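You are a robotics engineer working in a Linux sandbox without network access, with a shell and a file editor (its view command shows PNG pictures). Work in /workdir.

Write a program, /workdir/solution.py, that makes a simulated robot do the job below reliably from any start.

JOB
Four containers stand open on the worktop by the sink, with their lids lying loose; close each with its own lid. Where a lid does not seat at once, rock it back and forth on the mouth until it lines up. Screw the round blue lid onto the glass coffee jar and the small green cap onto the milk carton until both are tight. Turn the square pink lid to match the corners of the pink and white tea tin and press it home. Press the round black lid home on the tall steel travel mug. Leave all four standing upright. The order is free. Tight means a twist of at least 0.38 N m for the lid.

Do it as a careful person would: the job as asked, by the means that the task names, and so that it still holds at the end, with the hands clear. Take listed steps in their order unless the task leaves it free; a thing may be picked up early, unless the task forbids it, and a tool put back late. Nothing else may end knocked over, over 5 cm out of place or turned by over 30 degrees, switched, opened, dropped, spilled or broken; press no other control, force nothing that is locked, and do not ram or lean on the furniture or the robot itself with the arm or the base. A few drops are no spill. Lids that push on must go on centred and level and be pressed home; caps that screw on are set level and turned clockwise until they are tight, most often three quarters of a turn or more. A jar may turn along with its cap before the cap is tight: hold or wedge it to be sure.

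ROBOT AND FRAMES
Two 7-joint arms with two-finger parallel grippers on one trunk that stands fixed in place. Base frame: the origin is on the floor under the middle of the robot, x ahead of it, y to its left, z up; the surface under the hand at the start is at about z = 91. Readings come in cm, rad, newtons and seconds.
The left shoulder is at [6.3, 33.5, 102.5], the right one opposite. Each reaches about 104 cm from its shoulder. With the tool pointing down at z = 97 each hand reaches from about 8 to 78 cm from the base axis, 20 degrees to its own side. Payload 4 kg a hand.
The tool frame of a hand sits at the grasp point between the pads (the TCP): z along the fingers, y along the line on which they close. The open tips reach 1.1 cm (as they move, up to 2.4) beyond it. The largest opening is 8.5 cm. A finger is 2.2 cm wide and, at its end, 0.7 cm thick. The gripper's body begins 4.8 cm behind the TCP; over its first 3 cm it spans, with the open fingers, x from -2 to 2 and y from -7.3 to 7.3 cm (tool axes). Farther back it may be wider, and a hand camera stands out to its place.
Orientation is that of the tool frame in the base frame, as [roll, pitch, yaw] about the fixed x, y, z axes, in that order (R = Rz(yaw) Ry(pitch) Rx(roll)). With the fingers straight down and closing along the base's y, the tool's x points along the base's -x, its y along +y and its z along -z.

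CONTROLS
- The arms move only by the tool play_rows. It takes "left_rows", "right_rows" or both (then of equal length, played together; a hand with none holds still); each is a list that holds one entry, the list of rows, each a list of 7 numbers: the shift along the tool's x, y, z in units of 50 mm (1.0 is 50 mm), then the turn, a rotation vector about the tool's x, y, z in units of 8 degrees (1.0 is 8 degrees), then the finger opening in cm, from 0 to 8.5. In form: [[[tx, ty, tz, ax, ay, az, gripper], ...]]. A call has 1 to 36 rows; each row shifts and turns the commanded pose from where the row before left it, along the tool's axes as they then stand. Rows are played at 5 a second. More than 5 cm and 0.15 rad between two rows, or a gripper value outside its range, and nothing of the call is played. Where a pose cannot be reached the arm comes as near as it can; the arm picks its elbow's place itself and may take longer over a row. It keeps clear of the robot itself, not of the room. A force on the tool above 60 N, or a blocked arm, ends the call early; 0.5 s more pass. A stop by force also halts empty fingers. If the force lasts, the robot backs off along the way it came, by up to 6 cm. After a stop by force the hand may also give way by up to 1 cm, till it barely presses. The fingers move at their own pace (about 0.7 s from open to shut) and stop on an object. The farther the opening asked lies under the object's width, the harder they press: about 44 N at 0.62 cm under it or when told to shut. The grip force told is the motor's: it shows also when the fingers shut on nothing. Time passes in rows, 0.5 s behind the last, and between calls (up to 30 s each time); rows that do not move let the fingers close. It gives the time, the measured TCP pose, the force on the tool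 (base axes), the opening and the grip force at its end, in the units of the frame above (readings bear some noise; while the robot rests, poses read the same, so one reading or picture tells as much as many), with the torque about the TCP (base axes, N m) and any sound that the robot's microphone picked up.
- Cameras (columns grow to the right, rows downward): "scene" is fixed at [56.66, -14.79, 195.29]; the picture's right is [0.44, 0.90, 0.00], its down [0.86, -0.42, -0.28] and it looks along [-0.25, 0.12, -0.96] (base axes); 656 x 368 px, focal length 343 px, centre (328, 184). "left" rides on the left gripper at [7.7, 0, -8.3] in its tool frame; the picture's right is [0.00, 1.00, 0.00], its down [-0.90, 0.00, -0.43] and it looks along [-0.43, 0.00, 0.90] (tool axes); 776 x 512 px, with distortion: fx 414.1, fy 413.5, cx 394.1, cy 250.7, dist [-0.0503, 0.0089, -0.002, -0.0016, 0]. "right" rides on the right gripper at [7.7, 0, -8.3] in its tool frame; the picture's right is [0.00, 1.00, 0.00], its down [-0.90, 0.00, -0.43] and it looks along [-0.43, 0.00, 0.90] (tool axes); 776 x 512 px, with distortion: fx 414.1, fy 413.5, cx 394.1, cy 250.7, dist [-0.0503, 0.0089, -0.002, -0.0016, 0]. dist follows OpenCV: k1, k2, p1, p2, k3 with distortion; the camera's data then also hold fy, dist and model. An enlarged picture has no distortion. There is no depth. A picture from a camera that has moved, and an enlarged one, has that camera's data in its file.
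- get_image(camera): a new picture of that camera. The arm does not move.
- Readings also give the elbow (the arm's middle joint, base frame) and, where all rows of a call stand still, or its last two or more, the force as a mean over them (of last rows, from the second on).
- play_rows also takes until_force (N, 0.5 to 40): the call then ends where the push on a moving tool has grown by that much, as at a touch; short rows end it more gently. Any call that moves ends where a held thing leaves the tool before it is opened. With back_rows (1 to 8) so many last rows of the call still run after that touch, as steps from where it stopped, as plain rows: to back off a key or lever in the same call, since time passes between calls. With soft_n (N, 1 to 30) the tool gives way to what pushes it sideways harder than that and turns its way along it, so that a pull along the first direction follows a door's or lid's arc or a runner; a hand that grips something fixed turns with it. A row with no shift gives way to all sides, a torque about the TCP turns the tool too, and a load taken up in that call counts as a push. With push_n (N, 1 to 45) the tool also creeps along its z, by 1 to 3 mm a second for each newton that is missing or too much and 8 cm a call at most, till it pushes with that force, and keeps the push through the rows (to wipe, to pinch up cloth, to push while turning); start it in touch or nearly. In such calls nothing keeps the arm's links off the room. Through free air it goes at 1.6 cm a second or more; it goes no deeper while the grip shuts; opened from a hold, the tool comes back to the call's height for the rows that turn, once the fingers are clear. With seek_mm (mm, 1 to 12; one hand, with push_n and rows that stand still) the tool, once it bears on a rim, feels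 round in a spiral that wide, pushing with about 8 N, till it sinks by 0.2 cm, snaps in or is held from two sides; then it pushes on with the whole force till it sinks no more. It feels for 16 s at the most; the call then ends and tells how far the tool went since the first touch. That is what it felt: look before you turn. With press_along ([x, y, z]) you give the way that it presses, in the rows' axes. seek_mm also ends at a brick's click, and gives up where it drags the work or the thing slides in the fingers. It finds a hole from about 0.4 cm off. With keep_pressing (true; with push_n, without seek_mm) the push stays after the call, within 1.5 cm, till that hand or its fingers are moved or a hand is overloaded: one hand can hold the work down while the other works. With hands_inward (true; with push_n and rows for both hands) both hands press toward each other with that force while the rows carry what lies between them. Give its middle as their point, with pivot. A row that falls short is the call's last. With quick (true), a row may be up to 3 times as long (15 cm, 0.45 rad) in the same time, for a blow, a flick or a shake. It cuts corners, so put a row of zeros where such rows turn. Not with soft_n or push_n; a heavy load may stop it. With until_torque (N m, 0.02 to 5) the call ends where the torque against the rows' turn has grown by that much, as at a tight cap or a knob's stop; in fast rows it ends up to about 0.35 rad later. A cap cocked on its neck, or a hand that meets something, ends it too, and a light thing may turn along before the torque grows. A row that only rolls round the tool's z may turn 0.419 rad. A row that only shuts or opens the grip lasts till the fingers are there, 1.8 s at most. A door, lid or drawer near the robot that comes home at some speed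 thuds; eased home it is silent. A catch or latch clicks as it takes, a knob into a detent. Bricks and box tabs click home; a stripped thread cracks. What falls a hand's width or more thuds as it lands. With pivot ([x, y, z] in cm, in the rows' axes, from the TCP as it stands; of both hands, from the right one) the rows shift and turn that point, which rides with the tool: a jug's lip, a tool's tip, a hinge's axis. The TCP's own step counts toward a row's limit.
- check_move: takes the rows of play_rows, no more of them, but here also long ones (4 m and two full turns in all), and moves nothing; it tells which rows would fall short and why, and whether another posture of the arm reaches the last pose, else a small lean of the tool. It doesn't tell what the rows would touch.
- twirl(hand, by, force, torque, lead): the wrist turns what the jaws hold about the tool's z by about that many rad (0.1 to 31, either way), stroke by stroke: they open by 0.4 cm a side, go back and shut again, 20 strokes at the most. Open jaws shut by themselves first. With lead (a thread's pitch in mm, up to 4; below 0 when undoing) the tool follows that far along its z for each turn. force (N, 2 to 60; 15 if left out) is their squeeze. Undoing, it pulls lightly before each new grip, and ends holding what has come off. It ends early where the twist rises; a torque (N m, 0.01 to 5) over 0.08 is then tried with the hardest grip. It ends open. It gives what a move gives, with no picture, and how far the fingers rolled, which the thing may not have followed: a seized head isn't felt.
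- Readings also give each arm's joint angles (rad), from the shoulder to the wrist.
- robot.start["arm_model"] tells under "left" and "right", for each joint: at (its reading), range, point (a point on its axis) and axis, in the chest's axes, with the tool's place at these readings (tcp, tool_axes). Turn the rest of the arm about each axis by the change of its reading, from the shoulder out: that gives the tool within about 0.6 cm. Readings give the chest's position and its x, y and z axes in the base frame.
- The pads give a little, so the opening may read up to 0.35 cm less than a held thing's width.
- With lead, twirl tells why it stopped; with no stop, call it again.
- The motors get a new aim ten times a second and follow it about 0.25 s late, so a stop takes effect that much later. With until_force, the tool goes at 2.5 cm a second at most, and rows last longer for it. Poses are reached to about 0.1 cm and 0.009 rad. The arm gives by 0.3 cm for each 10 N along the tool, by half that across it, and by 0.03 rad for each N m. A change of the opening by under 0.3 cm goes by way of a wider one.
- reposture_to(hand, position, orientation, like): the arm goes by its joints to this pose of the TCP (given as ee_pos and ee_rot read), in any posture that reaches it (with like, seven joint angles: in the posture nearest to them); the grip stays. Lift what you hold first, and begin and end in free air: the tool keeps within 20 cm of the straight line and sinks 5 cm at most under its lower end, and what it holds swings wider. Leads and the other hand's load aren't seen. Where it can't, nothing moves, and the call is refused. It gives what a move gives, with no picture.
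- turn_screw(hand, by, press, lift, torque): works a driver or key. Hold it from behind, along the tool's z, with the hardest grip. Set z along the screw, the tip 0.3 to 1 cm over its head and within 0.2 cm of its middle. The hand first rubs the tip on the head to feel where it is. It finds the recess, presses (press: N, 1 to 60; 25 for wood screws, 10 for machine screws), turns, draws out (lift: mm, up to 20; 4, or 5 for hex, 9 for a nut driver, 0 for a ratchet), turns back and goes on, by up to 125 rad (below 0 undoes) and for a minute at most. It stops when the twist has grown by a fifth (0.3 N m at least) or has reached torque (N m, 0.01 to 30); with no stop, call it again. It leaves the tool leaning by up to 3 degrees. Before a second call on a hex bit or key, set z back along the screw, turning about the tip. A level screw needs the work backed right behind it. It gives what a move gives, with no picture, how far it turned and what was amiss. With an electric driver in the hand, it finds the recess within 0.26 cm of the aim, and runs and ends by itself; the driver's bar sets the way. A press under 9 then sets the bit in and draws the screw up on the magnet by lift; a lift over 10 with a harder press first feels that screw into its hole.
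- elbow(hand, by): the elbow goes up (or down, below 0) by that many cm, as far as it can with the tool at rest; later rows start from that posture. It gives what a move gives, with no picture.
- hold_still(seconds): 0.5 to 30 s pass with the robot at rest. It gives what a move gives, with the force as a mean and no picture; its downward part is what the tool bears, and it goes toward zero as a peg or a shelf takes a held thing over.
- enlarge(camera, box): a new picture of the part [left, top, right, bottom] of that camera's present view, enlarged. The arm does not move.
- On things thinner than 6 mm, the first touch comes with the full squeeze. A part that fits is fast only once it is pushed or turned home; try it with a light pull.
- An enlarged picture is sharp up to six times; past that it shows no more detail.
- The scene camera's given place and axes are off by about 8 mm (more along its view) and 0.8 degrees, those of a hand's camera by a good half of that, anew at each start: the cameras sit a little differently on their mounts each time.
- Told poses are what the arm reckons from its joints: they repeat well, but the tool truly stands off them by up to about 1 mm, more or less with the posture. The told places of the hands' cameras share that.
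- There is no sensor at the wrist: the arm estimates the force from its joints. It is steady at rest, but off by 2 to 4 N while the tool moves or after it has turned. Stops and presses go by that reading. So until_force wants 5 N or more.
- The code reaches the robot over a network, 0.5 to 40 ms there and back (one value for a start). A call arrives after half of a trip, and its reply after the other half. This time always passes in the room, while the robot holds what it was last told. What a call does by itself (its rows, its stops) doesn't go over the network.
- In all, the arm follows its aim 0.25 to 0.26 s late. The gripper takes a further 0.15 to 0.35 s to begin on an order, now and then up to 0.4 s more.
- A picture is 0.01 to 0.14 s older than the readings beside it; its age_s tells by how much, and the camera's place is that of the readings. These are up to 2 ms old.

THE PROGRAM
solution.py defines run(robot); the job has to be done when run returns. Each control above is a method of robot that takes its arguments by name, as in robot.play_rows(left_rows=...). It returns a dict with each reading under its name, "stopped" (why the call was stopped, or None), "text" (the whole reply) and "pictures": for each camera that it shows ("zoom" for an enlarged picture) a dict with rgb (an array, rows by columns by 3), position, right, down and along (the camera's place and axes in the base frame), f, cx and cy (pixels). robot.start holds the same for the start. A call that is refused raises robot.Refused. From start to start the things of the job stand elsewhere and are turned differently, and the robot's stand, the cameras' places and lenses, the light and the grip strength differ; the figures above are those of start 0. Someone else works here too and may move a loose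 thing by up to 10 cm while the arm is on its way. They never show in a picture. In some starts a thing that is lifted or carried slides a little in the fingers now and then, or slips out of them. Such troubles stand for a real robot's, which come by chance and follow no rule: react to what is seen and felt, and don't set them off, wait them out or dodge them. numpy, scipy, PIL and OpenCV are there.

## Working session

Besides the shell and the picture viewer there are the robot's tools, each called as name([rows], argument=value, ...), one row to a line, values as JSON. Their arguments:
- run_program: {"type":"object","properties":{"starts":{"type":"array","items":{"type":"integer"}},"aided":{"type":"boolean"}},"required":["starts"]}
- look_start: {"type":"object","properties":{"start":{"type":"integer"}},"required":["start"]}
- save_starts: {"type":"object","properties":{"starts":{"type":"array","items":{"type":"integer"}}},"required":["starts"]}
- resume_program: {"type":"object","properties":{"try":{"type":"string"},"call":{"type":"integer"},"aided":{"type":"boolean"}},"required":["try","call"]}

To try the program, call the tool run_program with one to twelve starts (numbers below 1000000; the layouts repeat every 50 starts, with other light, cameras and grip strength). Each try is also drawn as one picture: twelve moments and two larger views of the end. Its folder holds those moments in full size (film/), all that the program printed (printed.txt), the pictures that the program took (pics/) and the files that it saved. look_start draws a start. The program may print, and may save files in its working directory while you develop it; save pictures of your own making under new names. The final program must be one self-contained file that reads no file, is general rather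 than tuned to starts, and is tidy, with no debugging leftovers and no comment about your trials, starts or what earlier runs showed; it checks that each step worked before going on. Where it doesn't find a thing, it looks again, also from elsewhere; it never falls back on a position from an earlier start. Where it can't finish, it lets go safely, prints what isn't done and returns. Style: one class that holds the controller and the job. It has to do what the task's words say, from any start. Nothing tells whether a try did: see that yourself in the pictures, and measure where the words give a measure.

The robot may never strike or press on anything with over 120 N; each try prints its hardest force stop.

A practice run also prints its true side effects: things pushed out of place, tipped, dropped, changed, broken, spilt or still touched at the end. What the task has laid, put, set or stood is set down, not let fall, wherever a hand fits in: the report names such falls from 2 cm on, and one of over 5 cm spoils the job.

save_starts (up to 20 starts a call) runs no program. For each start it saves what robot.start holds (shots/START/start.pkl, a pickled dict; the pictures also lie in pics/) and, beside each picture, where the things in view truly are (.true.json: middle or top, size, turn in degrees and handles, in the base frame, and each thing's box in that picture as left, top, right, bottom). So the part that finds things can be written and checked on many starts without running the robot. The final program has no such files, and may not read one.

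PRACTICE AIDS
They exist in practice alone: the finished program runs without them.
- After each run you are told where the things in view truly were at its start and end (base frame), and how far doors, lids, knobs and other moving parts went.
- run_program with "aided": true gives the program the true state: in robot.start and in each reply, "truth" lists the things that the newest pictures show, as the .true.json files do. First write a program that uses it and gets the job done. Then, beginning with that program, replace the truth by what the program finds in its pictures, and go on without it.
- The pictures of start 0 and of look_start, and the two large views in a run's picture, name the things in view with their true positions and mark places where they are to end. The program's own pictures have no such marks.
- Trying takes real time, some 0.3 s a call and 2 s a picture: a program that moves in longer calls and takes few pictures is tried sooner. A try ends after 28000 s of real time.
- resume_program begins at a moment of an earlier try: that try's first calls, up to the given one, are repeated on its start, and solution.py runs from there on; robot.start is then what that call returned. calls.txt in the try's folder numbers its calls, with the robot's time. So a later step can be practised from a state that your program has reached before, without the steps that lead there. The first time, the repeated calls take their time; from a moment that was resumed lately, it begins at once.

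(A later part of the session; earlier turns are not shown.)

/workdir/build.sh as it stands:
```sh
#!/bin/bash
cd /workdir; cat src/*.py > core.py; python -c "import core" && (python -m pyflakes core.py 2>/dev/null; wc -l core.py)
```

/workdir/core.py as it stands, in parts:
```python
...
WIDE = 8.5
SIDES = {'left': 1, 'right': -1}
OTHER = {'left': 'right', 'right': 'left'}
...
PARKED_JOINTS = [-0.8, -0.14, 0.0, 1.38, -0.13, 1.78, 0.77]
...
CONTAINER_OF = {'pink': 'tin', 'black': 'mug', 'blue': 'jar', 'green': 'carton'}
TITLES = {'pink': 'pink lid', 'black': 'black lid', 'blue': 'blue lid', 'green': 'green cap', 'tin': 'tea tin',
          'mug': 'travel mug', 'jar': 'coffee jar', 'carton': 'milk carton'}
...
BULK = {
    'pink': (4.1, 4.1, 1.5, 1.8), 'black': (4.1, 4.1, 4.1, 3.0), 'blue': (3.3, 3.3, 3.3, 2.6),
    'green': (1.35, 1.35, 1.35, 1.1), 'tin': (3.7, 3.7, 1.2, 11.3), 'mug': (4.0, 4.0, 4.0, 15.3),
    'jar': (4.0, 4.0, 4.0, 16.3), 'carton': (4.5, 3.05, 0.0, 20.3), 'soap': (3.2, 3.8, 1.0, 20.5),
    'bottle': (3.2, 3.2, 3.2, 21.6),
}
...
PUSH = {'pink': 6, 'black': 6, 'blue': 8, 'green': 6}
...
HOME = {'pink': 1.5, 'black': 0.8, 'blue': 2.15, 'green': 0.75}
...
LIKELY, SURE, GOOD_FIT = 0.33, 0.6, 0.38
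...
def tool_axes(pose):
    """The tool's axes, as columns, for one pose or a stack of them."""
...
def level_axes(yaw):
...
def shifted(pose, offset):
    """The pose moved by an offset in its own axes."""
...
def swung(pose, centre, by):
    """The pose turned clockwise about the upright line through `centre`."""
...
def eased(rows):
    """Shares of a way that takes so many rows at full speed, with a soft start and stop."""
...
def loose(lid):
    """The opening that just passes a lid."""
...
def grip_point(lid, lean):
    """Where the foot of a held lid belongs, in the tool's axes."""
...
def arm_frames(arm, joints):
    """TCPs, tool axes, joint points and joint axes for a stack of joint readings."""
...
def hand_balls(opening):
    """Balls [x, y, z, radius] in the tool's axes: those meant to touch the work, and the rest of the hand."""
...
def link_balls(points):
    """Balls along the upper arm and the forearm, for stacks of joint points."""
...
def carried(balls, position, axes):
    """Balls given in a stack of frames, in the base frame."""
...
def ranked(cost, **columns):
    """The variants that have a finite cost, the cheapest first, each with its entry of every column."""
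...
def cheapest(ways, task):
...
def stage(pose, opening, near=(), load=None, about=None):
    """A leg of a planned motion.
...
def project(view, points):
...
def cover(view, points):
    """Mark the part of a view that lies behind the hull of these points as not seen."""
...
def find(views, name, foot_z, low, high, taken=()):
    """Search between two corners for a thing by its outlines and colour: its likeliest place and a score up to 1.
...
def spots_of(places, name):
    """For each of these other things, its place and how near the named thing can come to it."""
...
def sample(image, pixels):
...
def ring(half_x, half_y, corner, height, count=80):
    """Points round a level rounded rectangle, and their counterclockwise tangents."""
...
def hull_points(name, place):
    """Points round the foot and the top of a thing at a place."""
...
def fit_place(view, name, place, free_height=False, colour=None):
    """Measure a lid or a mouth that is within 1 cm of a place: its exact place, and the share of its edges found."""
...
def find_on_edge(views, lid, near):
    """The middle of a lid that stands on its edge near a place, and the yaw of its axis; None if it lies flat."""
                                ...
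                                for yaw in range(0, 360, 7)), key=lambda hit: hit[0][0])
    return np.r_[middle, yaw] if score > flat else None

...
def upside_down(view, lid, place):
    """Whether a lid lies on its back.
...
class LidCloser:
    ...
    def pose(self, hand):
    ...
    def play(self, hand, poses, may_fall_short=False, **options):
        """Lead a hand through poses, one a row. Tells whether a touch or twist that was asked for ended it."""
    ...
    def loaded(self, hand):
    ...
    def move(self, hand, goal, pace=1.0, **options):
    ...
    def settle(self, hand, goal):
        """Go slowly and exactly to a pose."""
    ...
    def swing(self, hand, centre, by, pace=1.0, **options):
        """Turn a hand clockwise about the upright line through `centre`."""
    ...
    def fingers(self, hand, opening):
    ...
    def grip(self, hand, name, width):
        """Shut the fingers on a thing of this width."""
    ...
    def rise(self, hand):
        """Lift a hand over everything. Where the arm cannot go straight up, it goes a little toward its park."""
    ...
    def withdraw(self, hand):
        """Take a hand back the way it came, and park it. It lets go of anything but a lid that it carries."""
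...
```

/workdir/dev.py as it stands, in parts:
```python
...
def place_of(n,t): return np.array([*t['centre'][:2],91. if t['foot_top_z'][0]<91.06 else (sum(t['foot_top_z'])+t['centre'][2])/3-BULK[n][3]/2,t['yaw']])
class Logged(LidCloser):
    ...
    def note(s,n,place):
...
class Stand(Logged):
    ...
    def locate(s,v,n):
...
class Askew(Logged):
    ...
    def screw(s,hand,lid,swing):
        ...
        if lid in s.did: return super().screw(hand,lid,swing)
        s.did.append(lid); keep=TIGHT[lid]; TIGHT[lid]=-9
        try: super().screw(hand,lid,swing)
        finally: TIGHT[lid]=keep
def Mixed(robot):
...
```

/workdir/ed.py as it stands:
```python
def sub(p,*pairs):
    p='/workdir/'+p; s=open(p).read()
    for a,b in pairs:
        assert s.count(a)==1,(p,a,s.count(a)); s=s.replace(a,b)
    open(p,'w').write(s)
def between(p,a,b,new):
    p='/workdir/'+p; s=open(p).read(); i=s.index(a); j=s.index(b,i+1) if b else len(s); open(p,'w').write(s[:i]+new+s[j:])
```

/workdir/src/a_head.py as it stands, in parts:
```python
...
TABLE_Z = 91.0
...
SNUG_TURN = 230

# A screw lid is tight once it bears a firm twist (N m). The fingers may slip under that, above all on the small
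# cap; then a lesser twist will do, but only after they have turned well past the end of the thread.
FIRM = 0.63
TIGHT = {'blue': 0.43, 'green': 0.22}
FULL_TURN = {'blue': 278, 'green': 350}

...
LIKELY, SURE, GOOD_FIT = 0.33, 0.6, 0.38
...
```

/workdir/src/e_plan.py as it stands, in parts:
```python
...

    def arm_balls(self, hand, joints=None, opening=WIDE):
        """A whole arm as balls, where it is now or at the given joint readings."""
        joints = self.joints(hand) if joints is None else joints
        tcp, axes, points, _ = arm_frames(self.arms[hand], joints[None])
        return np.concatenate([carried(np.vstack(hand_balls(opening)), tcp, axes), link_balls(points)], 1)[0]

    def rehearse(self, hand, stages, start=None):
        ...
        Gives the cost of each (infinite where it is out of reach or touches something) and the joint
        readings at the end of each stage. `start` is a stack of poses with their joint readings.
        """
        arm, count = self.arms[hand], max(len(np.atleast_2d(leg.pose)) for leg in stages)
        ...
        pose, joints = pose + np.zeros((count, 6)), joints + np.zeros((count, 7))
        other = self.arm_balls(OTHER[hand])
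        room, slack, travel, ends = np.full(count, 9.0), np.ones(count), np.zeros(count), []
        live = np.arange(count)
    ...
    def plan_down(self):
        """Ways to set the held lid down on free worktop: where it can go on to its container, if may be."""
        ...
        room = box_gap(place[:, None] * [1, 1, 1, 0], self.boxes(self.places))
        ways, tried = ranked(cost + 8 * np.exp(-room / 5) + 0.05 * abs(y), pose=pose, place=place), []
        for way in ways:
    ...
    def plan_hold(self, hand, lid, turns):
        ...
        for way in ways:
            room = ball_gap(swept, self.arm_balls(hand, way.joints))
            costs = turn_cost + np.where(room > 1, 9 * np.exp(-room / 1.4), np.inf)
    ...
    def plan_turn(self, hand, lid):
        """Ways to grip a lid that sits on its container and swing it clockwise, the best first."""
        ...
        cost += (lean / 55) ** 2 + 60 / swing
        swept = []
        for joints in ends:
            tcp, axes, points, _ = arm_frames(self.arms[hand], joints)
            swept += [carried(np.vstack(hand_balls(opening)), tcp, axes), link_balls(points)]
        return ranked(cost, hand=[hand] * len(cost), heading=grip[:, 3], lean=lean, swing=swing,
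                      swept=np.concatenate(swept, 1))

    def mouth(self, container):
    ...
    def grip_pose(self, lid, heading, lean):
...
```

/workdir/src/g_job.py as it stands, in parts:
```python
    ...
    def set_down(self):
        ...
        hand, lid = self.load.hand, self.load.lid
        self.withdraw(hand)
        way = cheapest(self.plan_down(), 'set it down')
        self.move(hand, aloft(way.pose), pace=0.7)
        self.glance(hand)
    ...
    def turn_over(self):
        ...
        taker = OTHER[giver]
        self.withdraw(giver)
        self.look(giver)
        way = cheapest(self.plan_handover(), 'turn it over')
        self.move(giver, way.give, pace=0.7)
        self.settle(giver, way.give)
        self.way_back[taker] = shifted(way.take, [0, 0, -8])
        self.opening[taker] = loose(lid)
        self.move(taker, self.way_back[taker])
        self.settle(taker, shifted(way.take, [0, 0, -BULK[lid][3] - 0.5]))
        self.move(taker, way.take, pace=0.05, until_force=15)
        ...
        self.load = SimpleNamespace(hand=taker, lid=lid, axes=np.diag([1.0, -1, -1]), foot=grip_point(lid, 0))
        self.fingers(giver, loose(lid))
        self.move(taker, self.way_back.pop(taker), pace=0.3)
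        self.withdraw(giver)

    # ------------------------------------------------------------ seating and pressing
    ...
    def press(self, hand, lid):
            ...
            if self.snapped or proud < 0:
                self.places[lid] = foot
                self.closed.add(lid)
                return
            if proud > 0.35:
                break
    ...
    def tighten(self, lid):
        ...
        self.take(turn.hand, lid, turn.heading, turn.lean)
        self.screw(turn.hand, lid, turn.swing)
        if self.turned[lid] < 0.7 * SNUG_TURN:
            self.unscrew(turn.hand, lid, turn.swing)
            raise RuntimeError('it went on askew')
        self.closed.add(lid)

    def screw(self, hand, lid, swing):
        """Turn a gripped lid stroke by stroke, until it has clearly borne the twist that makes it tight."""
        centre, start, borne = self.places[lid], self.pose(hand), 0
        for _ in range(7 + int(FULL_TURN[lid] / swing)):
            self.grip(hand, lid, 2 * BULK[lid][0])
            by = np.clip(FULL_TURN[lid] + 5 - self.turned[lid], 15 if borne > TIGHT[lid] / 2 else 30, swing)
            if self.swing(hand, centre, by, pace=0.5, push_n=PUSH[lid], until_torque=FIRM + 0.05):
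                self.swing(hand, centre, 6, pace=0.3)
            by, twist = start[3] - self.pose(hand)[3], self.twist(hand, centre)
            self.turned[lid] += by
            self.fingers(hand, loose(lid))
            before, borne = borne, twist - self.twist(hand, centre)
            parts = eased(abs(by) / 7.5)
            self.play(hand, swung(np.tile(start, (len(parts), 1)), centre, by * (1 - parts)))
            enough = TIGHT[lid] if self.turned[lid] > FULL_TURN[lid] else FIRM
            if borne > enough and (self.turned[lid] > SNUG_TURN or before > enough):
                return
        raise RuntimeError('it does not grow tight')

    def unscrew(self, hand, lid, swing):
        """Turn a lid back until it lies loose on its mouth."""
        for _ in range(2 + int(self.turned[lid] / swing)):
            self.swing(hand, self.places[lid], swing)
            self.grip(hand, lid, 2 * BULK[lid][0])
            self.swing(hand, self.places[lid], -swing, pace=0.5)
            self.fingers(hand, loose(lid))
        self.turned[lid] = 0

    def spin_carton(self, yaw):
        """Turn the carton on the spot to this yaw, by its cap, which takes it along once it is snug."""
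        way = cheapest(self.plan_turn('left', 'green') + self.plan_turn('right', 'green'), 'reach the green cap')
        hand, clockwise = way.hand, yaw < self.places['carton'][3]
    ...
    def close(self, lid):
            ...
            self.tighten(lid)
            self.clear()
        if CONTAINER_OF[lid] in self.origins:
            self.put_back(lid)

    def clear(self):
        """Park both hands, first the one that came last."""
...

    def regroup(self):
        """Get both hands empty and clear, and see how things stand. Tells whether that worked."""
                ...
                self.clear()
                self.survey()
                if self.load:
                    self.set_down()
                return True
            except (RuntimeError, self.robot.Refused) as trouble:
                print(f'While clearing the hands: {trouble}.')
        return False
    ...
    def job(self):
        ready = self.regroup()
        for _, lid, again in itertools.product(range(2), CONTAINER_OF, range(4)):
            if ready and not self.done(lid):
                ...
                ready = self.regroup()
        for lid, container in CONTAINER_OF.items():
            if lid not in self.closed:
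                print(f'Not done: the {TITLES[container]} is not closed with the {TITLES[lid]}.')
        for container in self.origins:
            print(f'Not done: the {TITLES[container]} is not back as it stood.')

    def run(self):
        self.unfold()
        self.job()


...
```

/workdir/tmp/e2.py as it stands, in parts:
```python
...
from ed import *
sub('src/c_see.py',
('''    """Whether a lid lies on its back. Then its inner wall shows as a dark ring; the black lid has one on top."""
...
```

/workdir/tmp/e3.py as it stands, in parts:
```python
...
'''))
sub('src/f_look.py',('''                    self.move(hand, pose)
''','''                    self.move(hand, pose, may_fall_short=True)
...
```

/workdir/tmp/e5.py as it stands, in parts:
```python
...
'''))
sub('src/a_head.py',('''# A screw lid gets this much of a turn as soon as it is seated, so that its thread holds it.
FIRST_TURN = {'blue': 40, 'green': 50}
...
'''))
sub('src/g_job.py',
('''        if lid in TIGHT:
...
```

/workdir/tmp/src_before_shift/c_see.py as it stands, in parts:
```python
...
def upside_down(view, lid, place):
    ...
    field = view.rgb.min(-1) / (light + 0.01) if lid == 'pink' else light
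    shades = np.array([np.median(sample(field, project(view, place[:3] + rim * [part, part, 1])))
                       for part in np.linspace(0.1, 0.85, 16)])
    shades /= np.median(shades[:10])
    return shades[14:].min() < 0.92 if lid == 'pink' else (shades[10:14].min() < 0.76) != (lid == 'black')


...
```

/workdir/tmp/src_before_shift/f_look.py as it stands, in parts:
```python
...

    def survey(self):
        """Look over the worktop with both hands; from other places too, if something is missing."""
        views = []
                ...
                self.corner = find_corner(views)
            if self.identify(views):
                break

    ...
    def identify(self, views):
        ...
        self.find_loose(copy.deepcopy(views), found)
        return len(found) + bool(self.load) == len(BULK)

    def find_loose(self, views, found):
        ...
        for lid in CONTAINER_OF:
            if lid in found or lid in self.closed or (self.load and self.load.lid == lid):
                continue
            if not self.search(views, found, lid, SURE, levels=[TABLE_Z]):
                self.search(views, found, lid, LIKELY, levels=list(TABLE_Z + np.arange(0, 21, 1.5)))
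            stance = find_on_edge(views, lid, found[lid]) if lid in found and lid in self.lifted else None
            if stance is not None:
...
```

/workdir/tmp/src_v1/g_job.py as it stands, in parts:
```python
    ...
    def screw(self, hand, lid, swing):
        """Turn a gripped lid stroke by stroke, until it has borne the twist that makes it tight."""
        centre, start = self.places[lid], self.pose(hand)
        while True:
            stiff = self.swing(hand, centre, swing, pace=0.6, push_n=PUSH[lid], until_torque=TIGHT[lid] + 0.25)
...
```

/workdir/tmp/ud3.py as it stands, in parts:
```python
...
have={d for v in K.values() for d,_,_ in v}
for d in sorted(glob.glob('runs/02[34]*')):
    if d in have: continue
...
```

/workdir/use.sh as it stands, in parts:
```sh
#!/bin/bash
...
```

```bash
cd /workdir && awk '/DEPTH green/{f=1} f' runs/026_start67/log.txt | grep "green\[\|DEPTH\|PLAN" | sed 's/job.close.//; s/ F \[.*\] w/ w/; s/  */ /g; s/\[.stopped.*/STOP/' | grep "swing\|DEPTH\|PLAN\|put/fing" | cut -c1-190 | head -16; echo; grep -B5 "^Trouble" runs/026_start51/log.txt | sed 's/job.close.//; s/ T \[.*\] w/ w/; s/  */ /g' | cut -c1-250
```

```text
DEPTH green -0.05
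DEPTH green -1.31
DEPTH green -0.06
DEPTH green -0.06
DEPTH green 0.5
288 517.9 put/start_thread/swing l [ 65.51 2.84 113.76 -49.75 33. -0.56] w 2.73 green[65.8, 2.5, 111.5]y130t7z110.8 
289 520.3 put/fingers l [ 65.41 2.76 113.79 -49.77 32.03 -0.61] w 4.1 green[65.8, 2.5, 111.4]y130t0z110.8 
PLAN left [ 0. 0. 88. 7.5] 67.5 40.0 75.0 spin 120 6.9
303 550.1 tighten/make_room/spin_carton/swing r [ 64.8 2.7 113.21 -7.54 40.39 -0.37] w 2.73 carton[65.8, 2.6, 101.1]y-148t0z91.0 green[65.8, 2.6, 111.3]y55t0z110.8 
319 574.4 tighten/make_room/spin_carton/swing r [ 64.72 2.71 113.23 -7.11 40.8 0.46] w 2.73 green[65.8, 2.6, 111.2]y-19t0z110.7 
333 597.3 tighten/make_room/spin_carton/swing r [ 64.84 2.67 113.15 -7.37 40.39 0.16] w 2.73 carton[65.8, 2.6, 101.2]y-148t0z91.0 green[65.8, 2.5, 111.2]y-94t0z110.6 
349 622.0 tighten/make_room/spin_carton/swing r [ 64.76 2.74 113.24 -7.12 40.74 -0.29] w 2.73 carton[65.7, 2.6, 101.1]y170t0z91.0 green[65.7, 2.6, 111.1]y-169t0z110.6 
363 644.7 tighten/make_room/spin_carton/swing r [ 64.78 2.62 113.23 -6.99 40.91 0.07] w 2.73 carton[65.8, 2.5, 101.1]y99t0z91.0 green[65.8, 2.5, 111.1]y117t0z110.6 
365 649.6 tighten/make_room/spin_carton/swing r [ 65.38 1.73 112.57 67.47 41.08 0.63] w 4.13 carton[65.9, 2.5, 101.1]y99t0z91.0 green[65.9, 2.5, 111.1]y118t0z110.6 
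377 664.4 tighten/make_room/spin_carton/swing r [ 65.41 1.64 113.37 57.79 40.28 -0.16] w 2.73 carton[65.9, 2.4, 101.2]y90t0z91.0 green[65.9, 2.4, 111.1]y108t0z110.6 
PLAN left [ 0. 0. 88. 7.5] 67.5 40.0 75.0 spin 0 3.9

363 657.5 tighten/make_room/carry/take/settle/feel_to/move r [ 54.75 -1.78 114.43 45.09 14.67 0.2 ] F [1.9, -0.4, -0.7] w 4.11 
364 658.7 tighten/make_room/carry/take/settle/feel_to/move r [ 54.77 -1.79 113.42 45.04 15.13 -0.2 ] F [0.6, 0.8, -0.3] w 4.11 
365 660.2 tighten/make_room/carry/take/grip/fingers r [ 54.8 -1.82 113.37 45. 15.47 0.09] F [0.1, 1.4, -1.9] w 2.69 
366 662.2 tighten/make_room/carry/move r [ 54.75 -1.8 114.54 45. 15.58 0.09] F [-0.2, 2.0, 2.1] w 1.53 carton[55.0, -1.8, 101.1]y-79t0z91.0 green[55.0, -1.8, 111.3]y24t0z110.8 
367 662.9 tighten/make_room/carry/feel_to/move r [ 54.74 -1.79 114.55 45.03 15.41 0.2 ] F [1.0, -1.0, 0.8] w 1.53 ['stopped in row 1 (right hand): the held thing left the tool; ']
Trouble with the green cap: stopped in row 1 (right hand): the held thing left the tool; the commanded pose is now the measured one.
--
463 858.6 put_back/carry/take/settle/feel_to/move r [ 51.02 1.91 114.38 44.58 15.07 0.02] F [0.9, -1.0, 1.0] w 4.15 
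464 859.7 put_back/carry/take/settle/feel_to/move r [ 51.01 1.88 113.4 45.12 15.18 0.09] F [-1.2, -0.2, 0.8] w 4.15 
465 861.1 put_back/carry/take/grip/fingers r [ 51.01 1.87 113.42 45.22 15.18 0.03] F [-0.4, -1.1, 0.8] w 2.72 
466 863.0 put_back/carry/move r [ 51.01 1.93 114.37 45.12 15.07 0.09] F [0.7, -1.2, -10.1] w 2.72 carton[51.2, 2.0, 102.1]y-78t0z91.9 green[51.2, 2.0, 112.0]y165t0z111.5 
467 865.4 put_back/carry/feel_to/move r [ 53.58 -0.78 114.31 45.1 15.18 0.03] F [-0.4, -0.6, 3.9] w 1.43 carton[52.8, 0.3, 101.1]y-78t0z91.0 green[52.8, 0.3, 111.1]y165t0z110.5 ["stopped in row 3 (right hand): the force on the tool changed by as much
Trouble with the green cap: the right hand touched something on its way.
```

```bash
cd /workdir && cat > tmp/st2.py <<'EOF'
import sys; sys.path.insert(0,'/workdir/tmp')
from sl import *
OUT=[]
for d in ['runs/026_start106','runs/026_start63','runs/023_start52','runs/024_start56','runs/021_start101']:
    f=open(d+'/shots.pkl','rb'); S=[]
    while len(S)<60:
        try: s=pickle.load(f)
        except Exception: break
        if 'survey' in s['tag']: S.append(s)
    M,W=calib(S); seen=set()
    for k in range(0,len(S)-5,6):
        G=S[k:k+6]; T=G[-1]['T']; st=tuple(l for l in CONTAINER_OF if 60<T[l]['tilt']<120)
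        if st and st not in seen and abs(G[0]['shot'][1][0]-50)<1:
            seen.add(st); V=[mk(s,M,W) for s in G]
            for v in V:
                for n in ('jar','tin','mug','carton'): cover(v,hull_points(n,place_of(n,T[n])))
                v.rgb=v.rgb.astype(np.float16); v.clear=v.clear.astype(np.uint8)
            OUT.append((d,V,T)); print(d,k,[(l,T[l]['centre'],T[l]['tilt']) for l in st])
pickle.dump(OUT,open('tmp/standing.pkl','wb'))
ims=[]
for d,V,T in OUT[:1]+OUT[2:3]:
    for v in V:
        v.rgb=v.rgb.astype(np.float32); c=project(v,np.array(T['pink']['centre'])).astype(int)
        im=np.pad(bgr(v),((300,300),(300,300),(0,0))); c=np.clip(c,-200,700)+300; ims.append(im[c[1]-100:c[1]+100,c[0]-100:c[0]+100])
tile(ims,6)
EOF
python tmp/st2.py
```

```text
runs/026_start106 6 [('pink', [35.0, -27.9, 95.1], 90), ('black', [32.4, 16.7, 95.0], 90)]
runs/026_start106 18 [('pink', [35.0, -27.9, 95.1], 90), ('black', [32.4, 16.7, 95.0], 90), ('green', [33.0, 0.0, 92.4], 90)]
runs/026_start106 30 [('pink', [35.0, -27.9, 95.1], 90)]
runs/026_start63 6 [('pink', [40.0, -23.0, 95.1], 90), ('black', [38.0, 21.3, 95.0], 90)]
runs/023_start52 12 [('black', [36.5, 15.2, 95.1], 90), ('blue', [38.0, -14.4, 94.3], 90)]
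runs/024_start56 6 [('black', [32.8, 16.8, 95.1], 90)]
runs/024_start56 12 [('black', [32.8, 16.8, 95.1], 90), ('green', [33.0, 0.1, 92.4], 90)]
runs/021_start101 6 [('black', [34.8, 19.7, 95.1], 90)]
```

View /workdir/tmp/a.png

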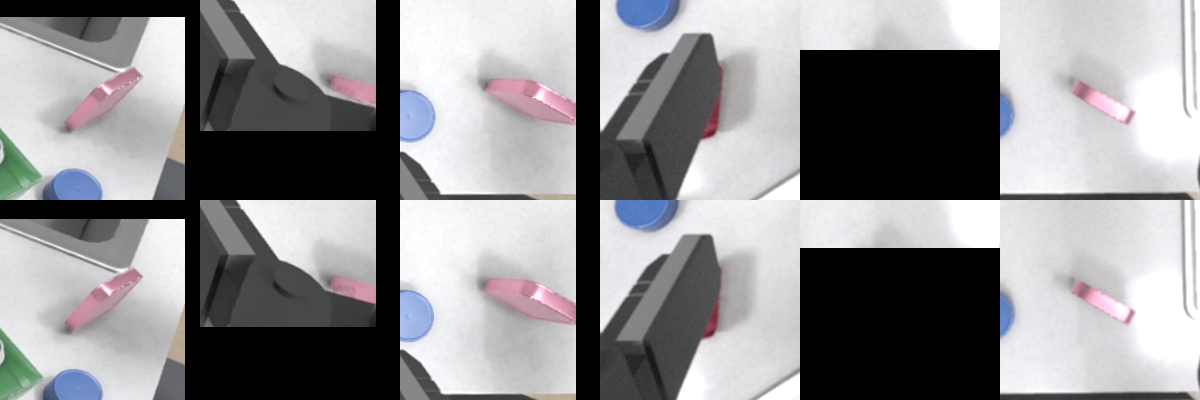

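```bash
cd /workdir && cat > tmp/st3.py <<'EOF'
import sys; sys.path.insert(0,'/workdir/tmp')
from sl import *
import inspect,core
src=inspect.getsource(find_on_edge).replace("    return np.r_[middle, yaw] if","    print('   edge',round(score,2),'flat',round(flat,2),'n',len(views),middle,yaw)\n    return np.r_[middle, yaw] if"); exec(src,core.__dict__)
for d,V,T in pickle.load(open('tmp/standing.pkl','rb')):
    for v in V: v.rgb=v.rgb.astype(np.float32); v.clear=v.clear.astype(np.float32)
    for l in CONTAINER_OF:
        if not 60<T[l]['tilt']<120: continue
        taken=spots_of({n:place_of(n,T[n]) for n in ('jar','tin','mug','carton')},l)
        p,sc=max((find(V,l,z,[22,-39],[80,26],taken) for z in 91+np.arange(0,21,1.5)),key=lambda h:h[1])
        print(d[-8:],l,T[l]['centre'],p,round(sc,2),end=''); core.find_on_edge(V,l,p)
EOF
python tmp/st3.py
```

```text
start106 pink [35.0, -27.9, 95.1] [ 33.  -27.5  92.5  78. ] 0.31   edge 2.0 flat 0.6 n 3 [ 34.96 -27.94  95.1 ] 329
start106 black [32.4, 16.7, 95.0] [32.75 18.   91.    0.  ] 0.6   edge 2.52 flat 1.02 n 3 [32.47 16.76 95.1 ] 224
start106 pink [35.0, -27.9, 95.1] [ 33.   -27.75  92.5   78.  ] 0.31   edge 2.01 flat 0.61 n 3 [ 34.96 -27.87  95.1 ] 329
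start106 black [32.4, 16.7, 95.0] [33. 18. 91.  0.] 0.59   edge 2.55 flat 1.02 n 3 [32.4  16.76 95.1 ] 224
start106 green [33.0, 0.0, 92.4] [33.   0.  92.5  0. ] 0.68   edge 2.35 flat 1.39 n 4 [32.91  0.07 92.35] 182
start106 pink [35.0, -27.9, 95.1] [ 33.   -27.75  92.5   78.  ] 0.3   edge 2.0 flat 0.59 n 3 [ 34.96 -28.03  95.1 ] 329
_start63 pink [40.0, -23.0, 95.1] [ 37.5 -22.5  94.   78. ] 0.44   edge 2.23 flat 0.65 n 3 [ 40.1  -22.94  95.1 ] 343
_start63 black [38.0, 21.3, 95.0] [39.75 21.75 91.    0.  ] 0.61   edge 1.87 flat 0.92 n 3 [38.03 21.31 95.1 ] 14
_start52 black [36.5, 15.2, 95.1] [36.5 15.5 94.   0. ] 0.73   edge 3.03 flat 2.14 n 4 [36.54 15.38 95.1 ] 301
_start52 blue [38.0, -14.4, 94.3] [ 36.75 -14.5   94.     0.  ] 0.45   edge 2.99 flat 0.96 n 4 [ 38.07 -14.3   94.3 ] 0
_start56 black [32.8, 16.8, 95.1] [34.5 17.  91.   0. ] 0.62   edge 2.28 flat 0.88 n 3 [32.94 16.72 95.1 ] 196
_start56 black [32.8, 16.8, 95.1] [34.75 17.   91.    0.  ] 0.63   edge 2.29 flat 0.93 n 3 [32.87 16.72 95.1 ] 196
_start56 green [33.0, 0.1, 92.4] [33.25  0.   92.5   0.  ] 0.6   edge 1.99 flat 1.16 n 3 [33.    0.07 92.35] 357
start101 black [34.8, 19.7, 95.1] [37. 20. 91.  0.] 0.68   edge 2.31 flat 1.18 n 4 [35.12 19.72 95.1 ] 203
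```

```bash
cd /workdir && cat > tmp/e6.py <<'EOF'
import sys; sys.path.insert(0,'/workdir')
from ed import *
sub('src/f_look.py',
('''                self.search(views, found, lid, LIKELY, levels=list(TABLE_Z + np.arange(0, 21, 1.5)))
''','''                least = LIKELY / 2 if lid in self.lifted else LIKELY
                self.search(views, found, lid, least, levels=list(TABLE_Z + np.arange(0, 21, 1.5)))
'''),
('''    def survey(self):
        """Look over the worktop with both hands; from other places too, if something is missing."""''',
'''    def survey(self, thorough):
        """Look over the worktop with both hands; from other places too, to be thorough or if something is missing."""'''),
("            if self.identify(views):\n","            if self.identify(views) and not thorough:\n"))
sub('src/g_job.py',
("    def regroup(self):","    def regroup(self, thorough=False):"),
("self.survey()","self.survey(thorough)"),
("                ready = self.regroup()\n","                ready = self.regroup(thorough=again > 0 and not self.done(lid))\n"),
('''            enough = TIGHT[lid] if self.turned[lid] > FULL_TURN[lid] else FIRM
            if borne > enough and (self.turned[lid] > SNUG_TURN or before > enough):
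''','''            firm = borne > (FIRM if before > FIRM else 1.6 * FIRM)
            if firm or (borne > TIGHT[lid] and self.turned[lid] > FULL_TURN[lid]):
'''))
sub('src/a_head.py',("FULL_TURN = {'blue': 278,","FULL_TURN = {'blue': 285,"),
('''# A screw lid is tight once it bears a firm twist (N m). The fingers may slip under that, above all on the small
# cap; then a lesser twist will do, but only after they have turned well past the end of the thread.
''','''# A screw lid is tight once it has borne a firm twist (N m) twice, or far more than that once. The fingers may slip
# before, above all on the small cap; then a lesser twist will do, but only well past the end of the thread.
'''))
sub('src/g_job.py',("FULL_TURN[lid] + 5 - self.turned[lid], 15","FULL_TURN[lid] - 5 - self.turned[lid], 15"))
EOF
python tmp/e6.py && ./build.sh; awk '/TIP end/{f=1} /DEPTH pink/{exit} f' runs/026_start63/log.txt | grep "grip/fingers\|NOTE\|Trouble\|set_down/fingers" | sed 's/job.close.//; s/ F \[.*\] w/ w/; s/  */ /g' | cut -c1-180;  grep "tip_over/feel" runs/026_start63/log.txt | sed 's/  */ /g; s/ F \[.*\] w/ w/'
```

```text
1574 core.py
NOTE locate pink [ 35.29 -21.86 91. -104.36] err [-0.11 -0.06 0. 0.64]
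204 456.7 fetch/pick/take/grip/fingers r [ 35.3 -21.8 92.71 75.5 12.32 -0.31] w 8.15 pink[35.3, -21.7, 91.9]y-14t180z91.0 
220 490.4 fetch/turn_over/grip/fingers l [ 47.94 -6.45 124. -89.79 90.13 25.03] w 8.15 pink[47.9, -6.8, 124.0]y1t90z118.6 
230 527.4 fetch/set_down/fingers l [42.78 13.04 92.25 89.78 -0. -0.02] w 8.53 
NOTE locate pink [42.77 13.01 91. 89.9 ] err [-0.03 0.01 0. -0.1 ]
245 560.5 fetch/pick/take/grip/fingers l [42.82 12.97 92.54 89.9 0.17 -0.38] w 8.15 
260 596.4 fetch/turn_over/grip/fingers r [ 48.08 6.44 124.05 89.81 89.99 -25.43] w 8.15 
270 632.7 fetch/set_down/fingers r [ 42.76 -22.94 92.87 90.18 -0.17 -0.03] w 8.53 
NOTE locate pink [ 42.65 -23.16 91. 0.08] err [-0.15 -0.26 0. 0.08]
284 663.3 fetch/pick/take/grip/fingers r [ 42.61 -23.15 92.73 89.92 12.09 0.09] w 8.15 pink[42.6, -22.9, 91.9]y-180t180z91.0 
301 698.6 fetch/turn_over/grip/fingers l [ 47.91 -6.45 124.08 -90.1 89.99 24.97] w 8.15 
311 735.4 fetch/set_down/fingers l [42.72 13.06 92.25 90.18 -0. -0.09] w 8.53 
Trouble with the pink lid: no grip on it suits its container.
NOTE locate pink [42.75 13.01 91. -0.19] err [ 0.05 0.01 0. -0.19]
351 818.3 fetch/pick/take/grip/fingers l [42.77 12.96 92.52 89.84 -0.11 -0.32] w 8.15 pink[42.8, 13.0, 91.9]y90t0z91.0 
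360 850.7 fetch/set_down/fingers l [42.78 12.96 92.55 90.18 0.11 -0.38] w 8.53 
NOTE locate pink [42.82 13.11 91. 90.41] err [ 0.02 0.11 -0. 0.41]
373 881.5 fetch/pick/take/grip/fingers l [ 42.84 13.06 92.82 -89.75 22.29 -0.19] w 8.15 
381 909.1 fetch/set_down/fingers l [57.8 12.99 92.82 0.08 22.29 -0.08] w 8.53 
NOTE locate pink [57.94 12.95 91. -0. ] err [ 0.04 0.05 0. -0. ]
395 938.7 fetch/pick/take/grip/fingers r [57.73 13. 92.94 -0.03 42. 0.03] w 8.15 pink[57.9, 13.0, 91.9]y-180t0z91.0 
NOTE locate tin [ 58.45 -26.41 91. 70.99] err [-0.05 -0.01 -0. -0.01]
141 321.7 tip_over/feel_to/move r [ 38.6 -23.48 99.91 67.78 39.99 0.07] w 0.41 pink[35.4, -21.8, 91.9]y-15t180z91.0 
149 344.3 tip_over/feel_to/move l [ 36.47 21.06 100.04 0.03 20.28 0.09] w 0.57 black[32.9, 19.9, 92.5]y-154t180z91.0 
```

```bash
cd /workdir && sed -i "s/runs\/02\[34\]\*/runs\/026*/" tmp/ud3.py && python - <<'EOF'
import sys; sys.path.insert(0,'/workdir/tmp')
from sl import *
K=pickle.load(open('tmp/close.pkl','rb'))
ims=[]
for d,lab in (('runs/026_start63',{'pink':[1,0,1,0,0,0]}),('runs/026_start65',{'pink':[0,0,0]}),('runs/026_start106',{})):
    f=open(d+'/shots.pkl','rb'); S=[]
    while 1:
        try: s=pickle.load(f)
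        except Exception: break
        if len(S)<6 or s['tag'].endswith('fetch/pick/reach_for/look'): S.append(s)
    M,W=calib(S)
    for s in S[6:]:
        v=mk(s,M,W); l=min((l for l in CONTAINER_OF if l in s['places']),key=lambda l:np.linalg.norm(shifted(v.pose,[0,0,7])[:3]-s['places'][l][:3]))
        p,sh=fit_place(v,l,s['places'][l])
        if sh<.38: continue
        print(d[-3:],s['n'],l,round(sh,2),'lean',round(v.pose[4]),upside_down(v,l,p),s['T'][l]['tilt'])
        h=level_axes(v.pose[3]); ims.append(plane(v,p[:3]+[0,0,BULK[l][3]],-h[:,1],h[:,0],(-5,5),(-5,5),17))
        if lab.get(l): v.rgb=v.rgb.astype(np.float16); v.clear=v.clear.astype(np.uint8); K[l,bool(lab[l].pop(0))].append((d,v,p))
pickle.dump(K,open('tmp/close.pkl','wb'))
tile(ims,7)
EOF
```

```text
t63 201 pink 0.47 lean 12 True 180
t63 239 pink 0.94 lean 0 True 0
t63 278 pink 0.46 lean 12 True 180
t63 342 pink 0.94 lean 0 False 0
t63 369 pink 0.89 lean 22 False 0
t63 389 pink 0.99 lean 42 False 0
t63 442 black 0.82 lean 12 True 180
t63 482 black 0.64 lean 32 False 0
t63 551 blue 0.69 lean 22 False 0
t63 686 green 1.0 lean 32 False 0
t65 34 pink 0.99 lean 32 False 0
t65 71 pink 1.0 lean 32 False 0
t65 105 pink 0.99 lean 22 False 0
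t65 160 black 0.88 lean 12 False 0
t65 215 blue 0.61 lean 32 False 0
t65 406 green 1.0 lean 22 False 0
106 484 black 0.93 lean 22 False 0
106 574 blue 0.75 lean 12 False 0
106 710 green 0.58 lean 22 True 180
106 750 green 0.89 lean 12 False 0
```

View /workdir/tmp/a.png

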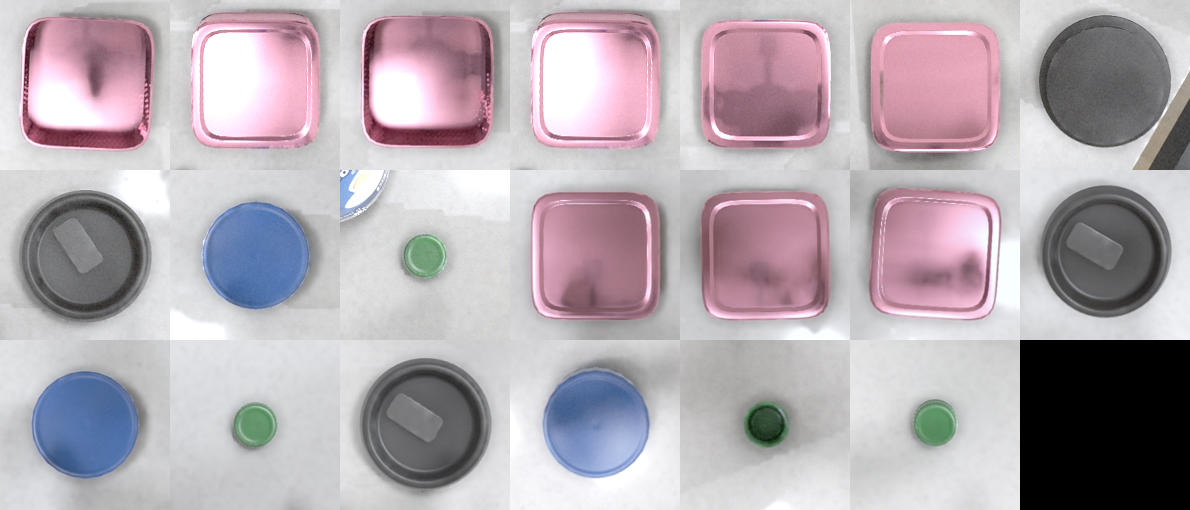

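```bash
cd /workdir && python - <<'EOF'
import sys; sys.path.insert(0,'/workdir/tmp')
from sl import *
K=pickle.load(open('tmp/close.pkl','rb')); l='pink'
for inv in (True,False):
    o=[]
    for d,v,t in K[l,inv]:
        v.rgb=v.rgb.astype(np.float32); v.clear=v.clear.astype(np.float32)
        p,sh=fit_place(v,l,find([v],l,91,t[:2]-2,t[:2]+2)[0]); rim=ring(*BULK[l])[0]@level_axes(p[3]).T
        F=v.rgb.min(-1)/(v.rgb.max(-1)+.01)
        S=np.array([sample(F,project(v,p[:3]+rim*[q,q,1])) for q in np.linspace(.1,.85,16)]); v.rgb=None
        o.append([np.median(S[14:]),np.median(S[14:])/np.percentile(S[:13],20),np.percentile(S[14:],25)/np.percentile(S[:13],25),sh])
    print(inv); print(np.array(o).min(0),np.array(o).max(0))
EOF
cat > tmp/pd.py <<'EOF'
import sys; sys.path.insert(0,'/workdir/tmp')
from plantest import *
t=T()
for i,lid,h,lean in((13,'pink','left',0),(13,'pink','left',22),(6,'pink','left',0),(10,'pink','left',0),(1,'black','right',0),(19,'green','right',0)):
    t.places,t.corner=layout(i); del t.places[lid]
    p=np.array([0,0,0,0,lean,0.]); t.load=SimpleNamespace(hand=h,lid=lid,foot=grip_point(lid,lean),axes=tool_axes(p).T)
    t0=time.time(); w=t.plan_down(); print(i,lid,lean,len(w),w[0].place,round(w[0].cost,1),round(time.time()-t0))
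EOF
sed -i 's/0.05 \* abs(y), pose=pose, place=place), \[\]/0.12 * aside, pose=pose, place=place), []/; s/^        ways, tried = ranked/        aside = abs(y - self.places[CONTAINER_OF[lid]][1])\n&/' src/e_plan.py; ./build.sh; python tmp/pd.py
```

```text
True
[0.37 0.65 0.55 0.41] [0.48 0.9  0.75 0.63]
False
[0.57 1.01 0.95 0.85] [0.69 1.17 1.07 1.  ]
1575 core.py
13 pink 0 1 [48. 13. 91.  0.] 9.5 1
13 pink 22 1 [ 38. -23.  91. -90.] 3.0 1
6 pink 0 1 [48. 16. 91. 45.] 8.6 1
10 pink 0 1 [53. 16. 91.  0.] 9.5 1
1 black 0 1 [43. -3. 91. 90.] 11.7 2
19 green 0 1 [38.  1. 91. 90.] 7.2 1
```

```bash
cd /workdir && cat > tmp/e7.py <<'EOF'
import sys; sys.path.insert(0,'/workdir')
from ed import *
sub('src/c_see.py',
('''    shades = np.array([np.median(sample(field, project(view, place[:3] + rim * [part, part, 1])))
                       for part in np.linspace(0.1, 0.85, 16)])
    shades /= np.median(shades[:10])
    return shades[14:].min() < 0.92 if lid == 'pink' else (shades[10:14].min() < 0.76) != (lid == 'black')
''','''    rings = [sample(field, project(view, place[:3] + rim * [part, part, 1])) for part in np.linspace(0.1, 0.85, 16)]
    if lid == 'pink':
        return np.percentile(rings[14:], 25) < 0.85 * np.percentile(rings[:13], 25)
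    shades = np.median(rings, axis=1)
    return (shades[10:14].min() < 0.76 * np.median(shades[:10])) != (lid == 'black')
'''))
open('dev.py','a').write('''
class JarTurn(Logged):
    def run(s):
        s.unfold(); s.regroup(); s.places['blue']=s.mouth('jar')-[0,0,HOME['blue'],0]
        w=cheapest([w for h in SIDES for w in s.plan_turn(h,'blue') if w.swing>70],''); p=s.grip_pose('blue',w.heading,w.lean)
        s.locate(s.reach_for(w.hand,'blue',w.heading,w.lean),'jar'); s.places['blue'][:2]=s.places['jar'][:2]; p=s.grip_pose('blue',w.heading,w.lean)
        s.settle(w.hand,p); s.fingers(w.hand,5); s.swing(w.hand,s.places['jar'],70,pace=.5); s.withdraw(w.hand)
''')
EOF
python tmp/e7.py && ./build.sh && python tmp/ud2.py | grep == && ./use.sh JarTurn
```

```text
1576 core.py
== pink True 8 8
== pink False 28 28
== black True 2 2
== black False 24 24
== blue True 2 2
== blue False 25 25
== green True 3 3
== green False 23 23
```

run_program(starts=[2], aided=true)

```text
start 2: the program ran to its end; ended at 83 s after 41 calls; force stops 0; side effects: none; picture: runs/027_start2/film.png
truly, at the start (base frame, cm): coffee jar middle [52.2, -19.3, 99.1], turned 179.0 degrees; tea tin middle [70.6, -18.1, 96.6], turned 104.0 degrees; long life milk carton middle [60.0, 3.4, 101.1], turned 80.0 degrees; travel mug middle [51.3, 22.2, 98.6], turned 58.0 degrees; lid middle [38.0, -14.0, 92.3], turned 90.0 degrees; lid middle [38.0, 16.0, 92.5], turned 90.0 degrees; lid middle [38.0, 0.0, 91.5], turned 90.0 degrees; lid middle [40.0, -28.0, 91.9], turned 90.0 degrees
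truly, at the end (base frame, cm): coffee jar middle [52.2, -19.3, 99.1], turned 110.0 degrees; tea tin middle [70.6, -18.1, 96.6], turned 104.0 degrees; long life milk carton middle [60.0, 3.4, 101.1], turned 80.0 degrees; travel mug middle [51.3, 22.2, 98.6], turned 58.0 degrees; lid middle [40.0, -28.0, 91.9], turned 90.0 degrees
truly, parts that move: washing-up liquid pump slides from 0 (shut) to 13 (open) mm: -0 at the start, -0 to -0 on the way, -0 at the end
```

```bash
cd /workdir; cat > tmp/e8.py <<'EOF'
import sys; sys.path.insert(0,'/workdir')
from ed import *
sub('src/e_plan.py',
('''    def arm_balls(self, hand, joints=None, opening=WIDE):
        """A whole arm as balls, where it is now or at the given joint readings."""
        joints = self.joints(hand) if joints is None else joints
        tcp, axes, points, _ = arm_frames(self.arms[hand], joints[None])
        return np.concatenate([carried(np.vstack(hand_balls(opening)), tcp, axes), link_balls(points)], 1)[0]
''','''    def arm_balls(self, hand, joints, opening=WIDE):
        """A whole arm as balls, for a stack of joint readings."""
        tcp, axes, points, _ = arm_frames(self.arms[hand], np.atleast_2d(joints))
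        return np.concatenate([carried(np.vstack(hand_balls(opening)), tcp, axes), link_balls(points)], 1)
'''),
('''        readings at the end of each stage. `start` is a stack of poses with their joint readings.
''','''        readings at the end of each stage. `start` is a stack of poses with their joint readings. The other
        arm stays where it is, unless it carries a lid: then it will have made way.
'''),
("        other = self.arm_balls(OTHER[hand])\n","        other = self.arm_balls(OTHER[hand], PARKED_JOINTS if self.loaded(OTHER[hand]) else self.joints(OTHER[hand]))[0]\n"),
("self.arm_balls(hand, way.joints))","self.arm_balls(hand, way.joints)[0])"),
('''        swept = []
        for joints in ends:
            tcp, axes, points, _ = arm_frames(self.arms[hand], joints)
            swept += [carried(np.vstack(hand_balls(opening)), tcp, axes), link_balls(points)]
        return ranked(cost, hand=[hand] * len(cost), heading=grip[:, 3], lean=lean, swing=swing,
                      swept=np.concatenate(swept, 1))
''','''        swept = np.concatenate([self.arm_balls(hand, joints, opening) for joints in ends], 1)
        return ranked(cost, hand=[hand] * len(cost), heading=grip[:, 3], lean=lean, swing=swing, swept=swept)
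'''))
sub('src/f_look.py',
("return len(found) + bool(self.load) == len(BULK)","return len(found) == len(BULK)"),
("if lid in found or lid in self.closed or (self.load and self.load.lid == lid):","if lid in found or lid in self.closed:"),
('''        for lid, container in CONTAINER_OF.items():
            for name in ({self.showing(lid)} if lid in self.seated else {lid, container}) & set(self.places) - self.standing:
                place, score = self.search_near(view, name, 11)
                whole = sample(view.clear, project(view, place[:3] + ring(*BULK[name])[0])).mean() > 0.9
                if (whole and np.linalg.norm((place - self.places[name])[:2]) > 1.5 and self.alarms.count(name) < 2
                        and score > max(SURE, self.search_near(view, name, 0.7)[1] + 0.25)
                        and fit_place(view, name, place)[1] > 0.5):
                    self.alarms.append(name)
                    raise RuntimeError(f'the {TITLES[name]} has been moved')
''','''        names = [name for lid, container in CONTAINER_OF.items()
                 for name in ([self.showing(lid)] if lid in self.seated else [lid, container])
                 if name in self.places and name not in self.standing and self.alarms.count(name) < 2]
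        for name in names:
            place, score = self.search_near(view, name, 11)
            whole = sample(view.clear, project(view, place[:3] + ring(*BULK[name])[0])).mean() > 0.9
            if (whole and np.linalg.norm((place - self.places[name])[:2]) > 1.5
                    and score > max(SURE, self.search_near(view, name, 0.7)[1] + 0.25)
                    and fit_place(view, name, place)[1] > 0.5):
                self.alarms.append(name)
                self.note(name, place)
                raise RuntimeError(f'the {TITLES[name]} has been moved')
'''))
sub('src/g_job.py',
('''        self.withdraw(hand)
        way = cheapest(self.plan_down(), 'set it down')
''','''        self.withdraw(OTHER[hand])
        self.rise(hand)
        way = cheapest(self.plan_down(), 'set it down')
'''),
('''        self.withdraw(giver)
        self.look(giver)
''','''        self.look(giver)
'''),
('''        self.way_back[taker] = shifted(way.take, [0, 0, -8])
        self.opening[taker] = loose(lid)
        self.move(taker, self.way_back[taker])
''','''        apart = self.way_back[taker] = shifted(way.take, [0, 0, -8])
        self.opening[taker] = loose(lid)
        self.move(taker, apart)
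'''),
('''        self.fingers(giver, loose(lid))
        self.move(taker, self.way_back.pop(taker), pace=0.3)
        self.withdraw(giver)
''','''        del self.way_back[taker]
        self.fingers(giver, loose(lid))
        self.move(taker, apart, pace=0.3)
'''),
('''                self.clear()
                self.survey(thorough)
                if self.load:
                    self.set_down()
''','''                if self.load:
                    self.set_down()
                self.clear()
                self.survey(thorough)
'''),
('''                self.places[lid] = foot
                self.closed.add(lid)
''','''                self.places[lid] = foot
                self.closed.add(lid)
                print(f'The {TITLES[lid]} is pressed home' + (', with a snap.' if self.snapped else '.'))
'''),
('''        self.screw(turn.hand, lid, turn.swing)
''','''        twist = self.screw(turn.hand, lid, turn.swing)
'''),
('''            raise RuntimeError('it went on askew')
        self.closed.add(lid)
''','''            raise RuntimeError('it went on askew')
        self.closed.add(lid)
        print(f'The {TITLES[lid]} is tight: it bore {twist:.2f} N m after strokes of {self.turned[lid]:.0f} degrees.')
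'''))
between('src/g_job.py','    def screw(self','    def unscrew(self','''    def screw(self, hand, lid, swing):
        """Turn a lid stroke by stroke until it is tight. Gives the twist that it bore in the end."""
        borne = 0
        for _ in range(7 + int(FULL_TURN[lid] / swing)):
            by = np.clip(FULL_TURN[lid] - 5 - self.turned[lid], 15 if borne > TIGHT[lid] / 2 else 30, swing)
            before, borne = borne, self.stroke(hand, lid, by)
            if min(before, borne) > FIRM or (borne > TIGHT[lid] and self.turned[lid] > FULL_TURN[lid]):
                return max(before, borne)
        raise RuntimeError('it does not grow tight')

    def stroke(self, hand, lid, by):
        """Grip a lid, turn it, let go and turn back. Gives the twist that it bore.

        A stop by the twist takes the load off the arm, so that is built up again in small steps.
        """
        centre, start = self.places[lid], self.pose(hand)
        self.grip(hand, lid, 2 * BULK[lid][0])
        if self.swing(hand, centre, by, pace=0.5, push_n=PUSH[lid], until_torque=FIRM + 0.05):
            slack = self.now[hand + '_wrist_torque'][2]
            for step in (3.5, 2, 2):
                if self.now[hand + '_wrist_torque'][2] < slack + FIRM + 0.15:
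                    self.swing(hand, centre, step, pace=0.3)
        by, twist = start[3] - self.pose(hand)[3], self.twist(hand, centre)
        self.turned[lid] += by
        self.fingers(hand, loose(lid))
        twist -= self.twist(hand, centre)
        parts = eased(abs(by) / 7.5)
        self.play(hand, swung(np.tile(start, (len(parts), 1)), centre, by * (1 - parts)))
        return twist

''')
sub('src/g_job.py',("        borne = 0\n","        start, borne = self.pose(hand), 0\n"),("self.stroke(hand, lid, by)","self.stroke(hand, lid, start, by)"),
("def stroke(self, hand, lid, by):","def stroke(self, hand, lid, start, by):"),("        centre, start = self.places[lid], self.pose(hand)\n","        centre = self.places[lid]\n"),
("let go and turn back. Gives","let go and turn back to the pose `start`. Gives"))
sub('dev.py',("s.did.append(lid); keep=TIGHT[lid]; TIGHT[lid]=-9\n        try: super().screw(hand,lid,swing)\n        finally: TIGHT[lid]=keep","s.did.append(lid); return s.stroke(hand,lid,s.pose(hand),swing)"))
EOF
python tmp/e8.py && ./build.sh && awk 'length>120{print FILENAME": "FNR": "length}' src/*.py; python tmp/pd.py | head -2; ./use.sh Mixed; printf "62.3 -22.3 Stand\n45.2 0.9 Stand\n58.0 -12.5 Moved\n50.4 -15.6 Moved\n" > tmp/mixed.txt
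```

```text
1588 core.py
13 pink 0 1 [48. 13. 91.  0.] 9.5 1
13 pink 22 1 [ 38. -23.  91. -90.] 3.0 1
```

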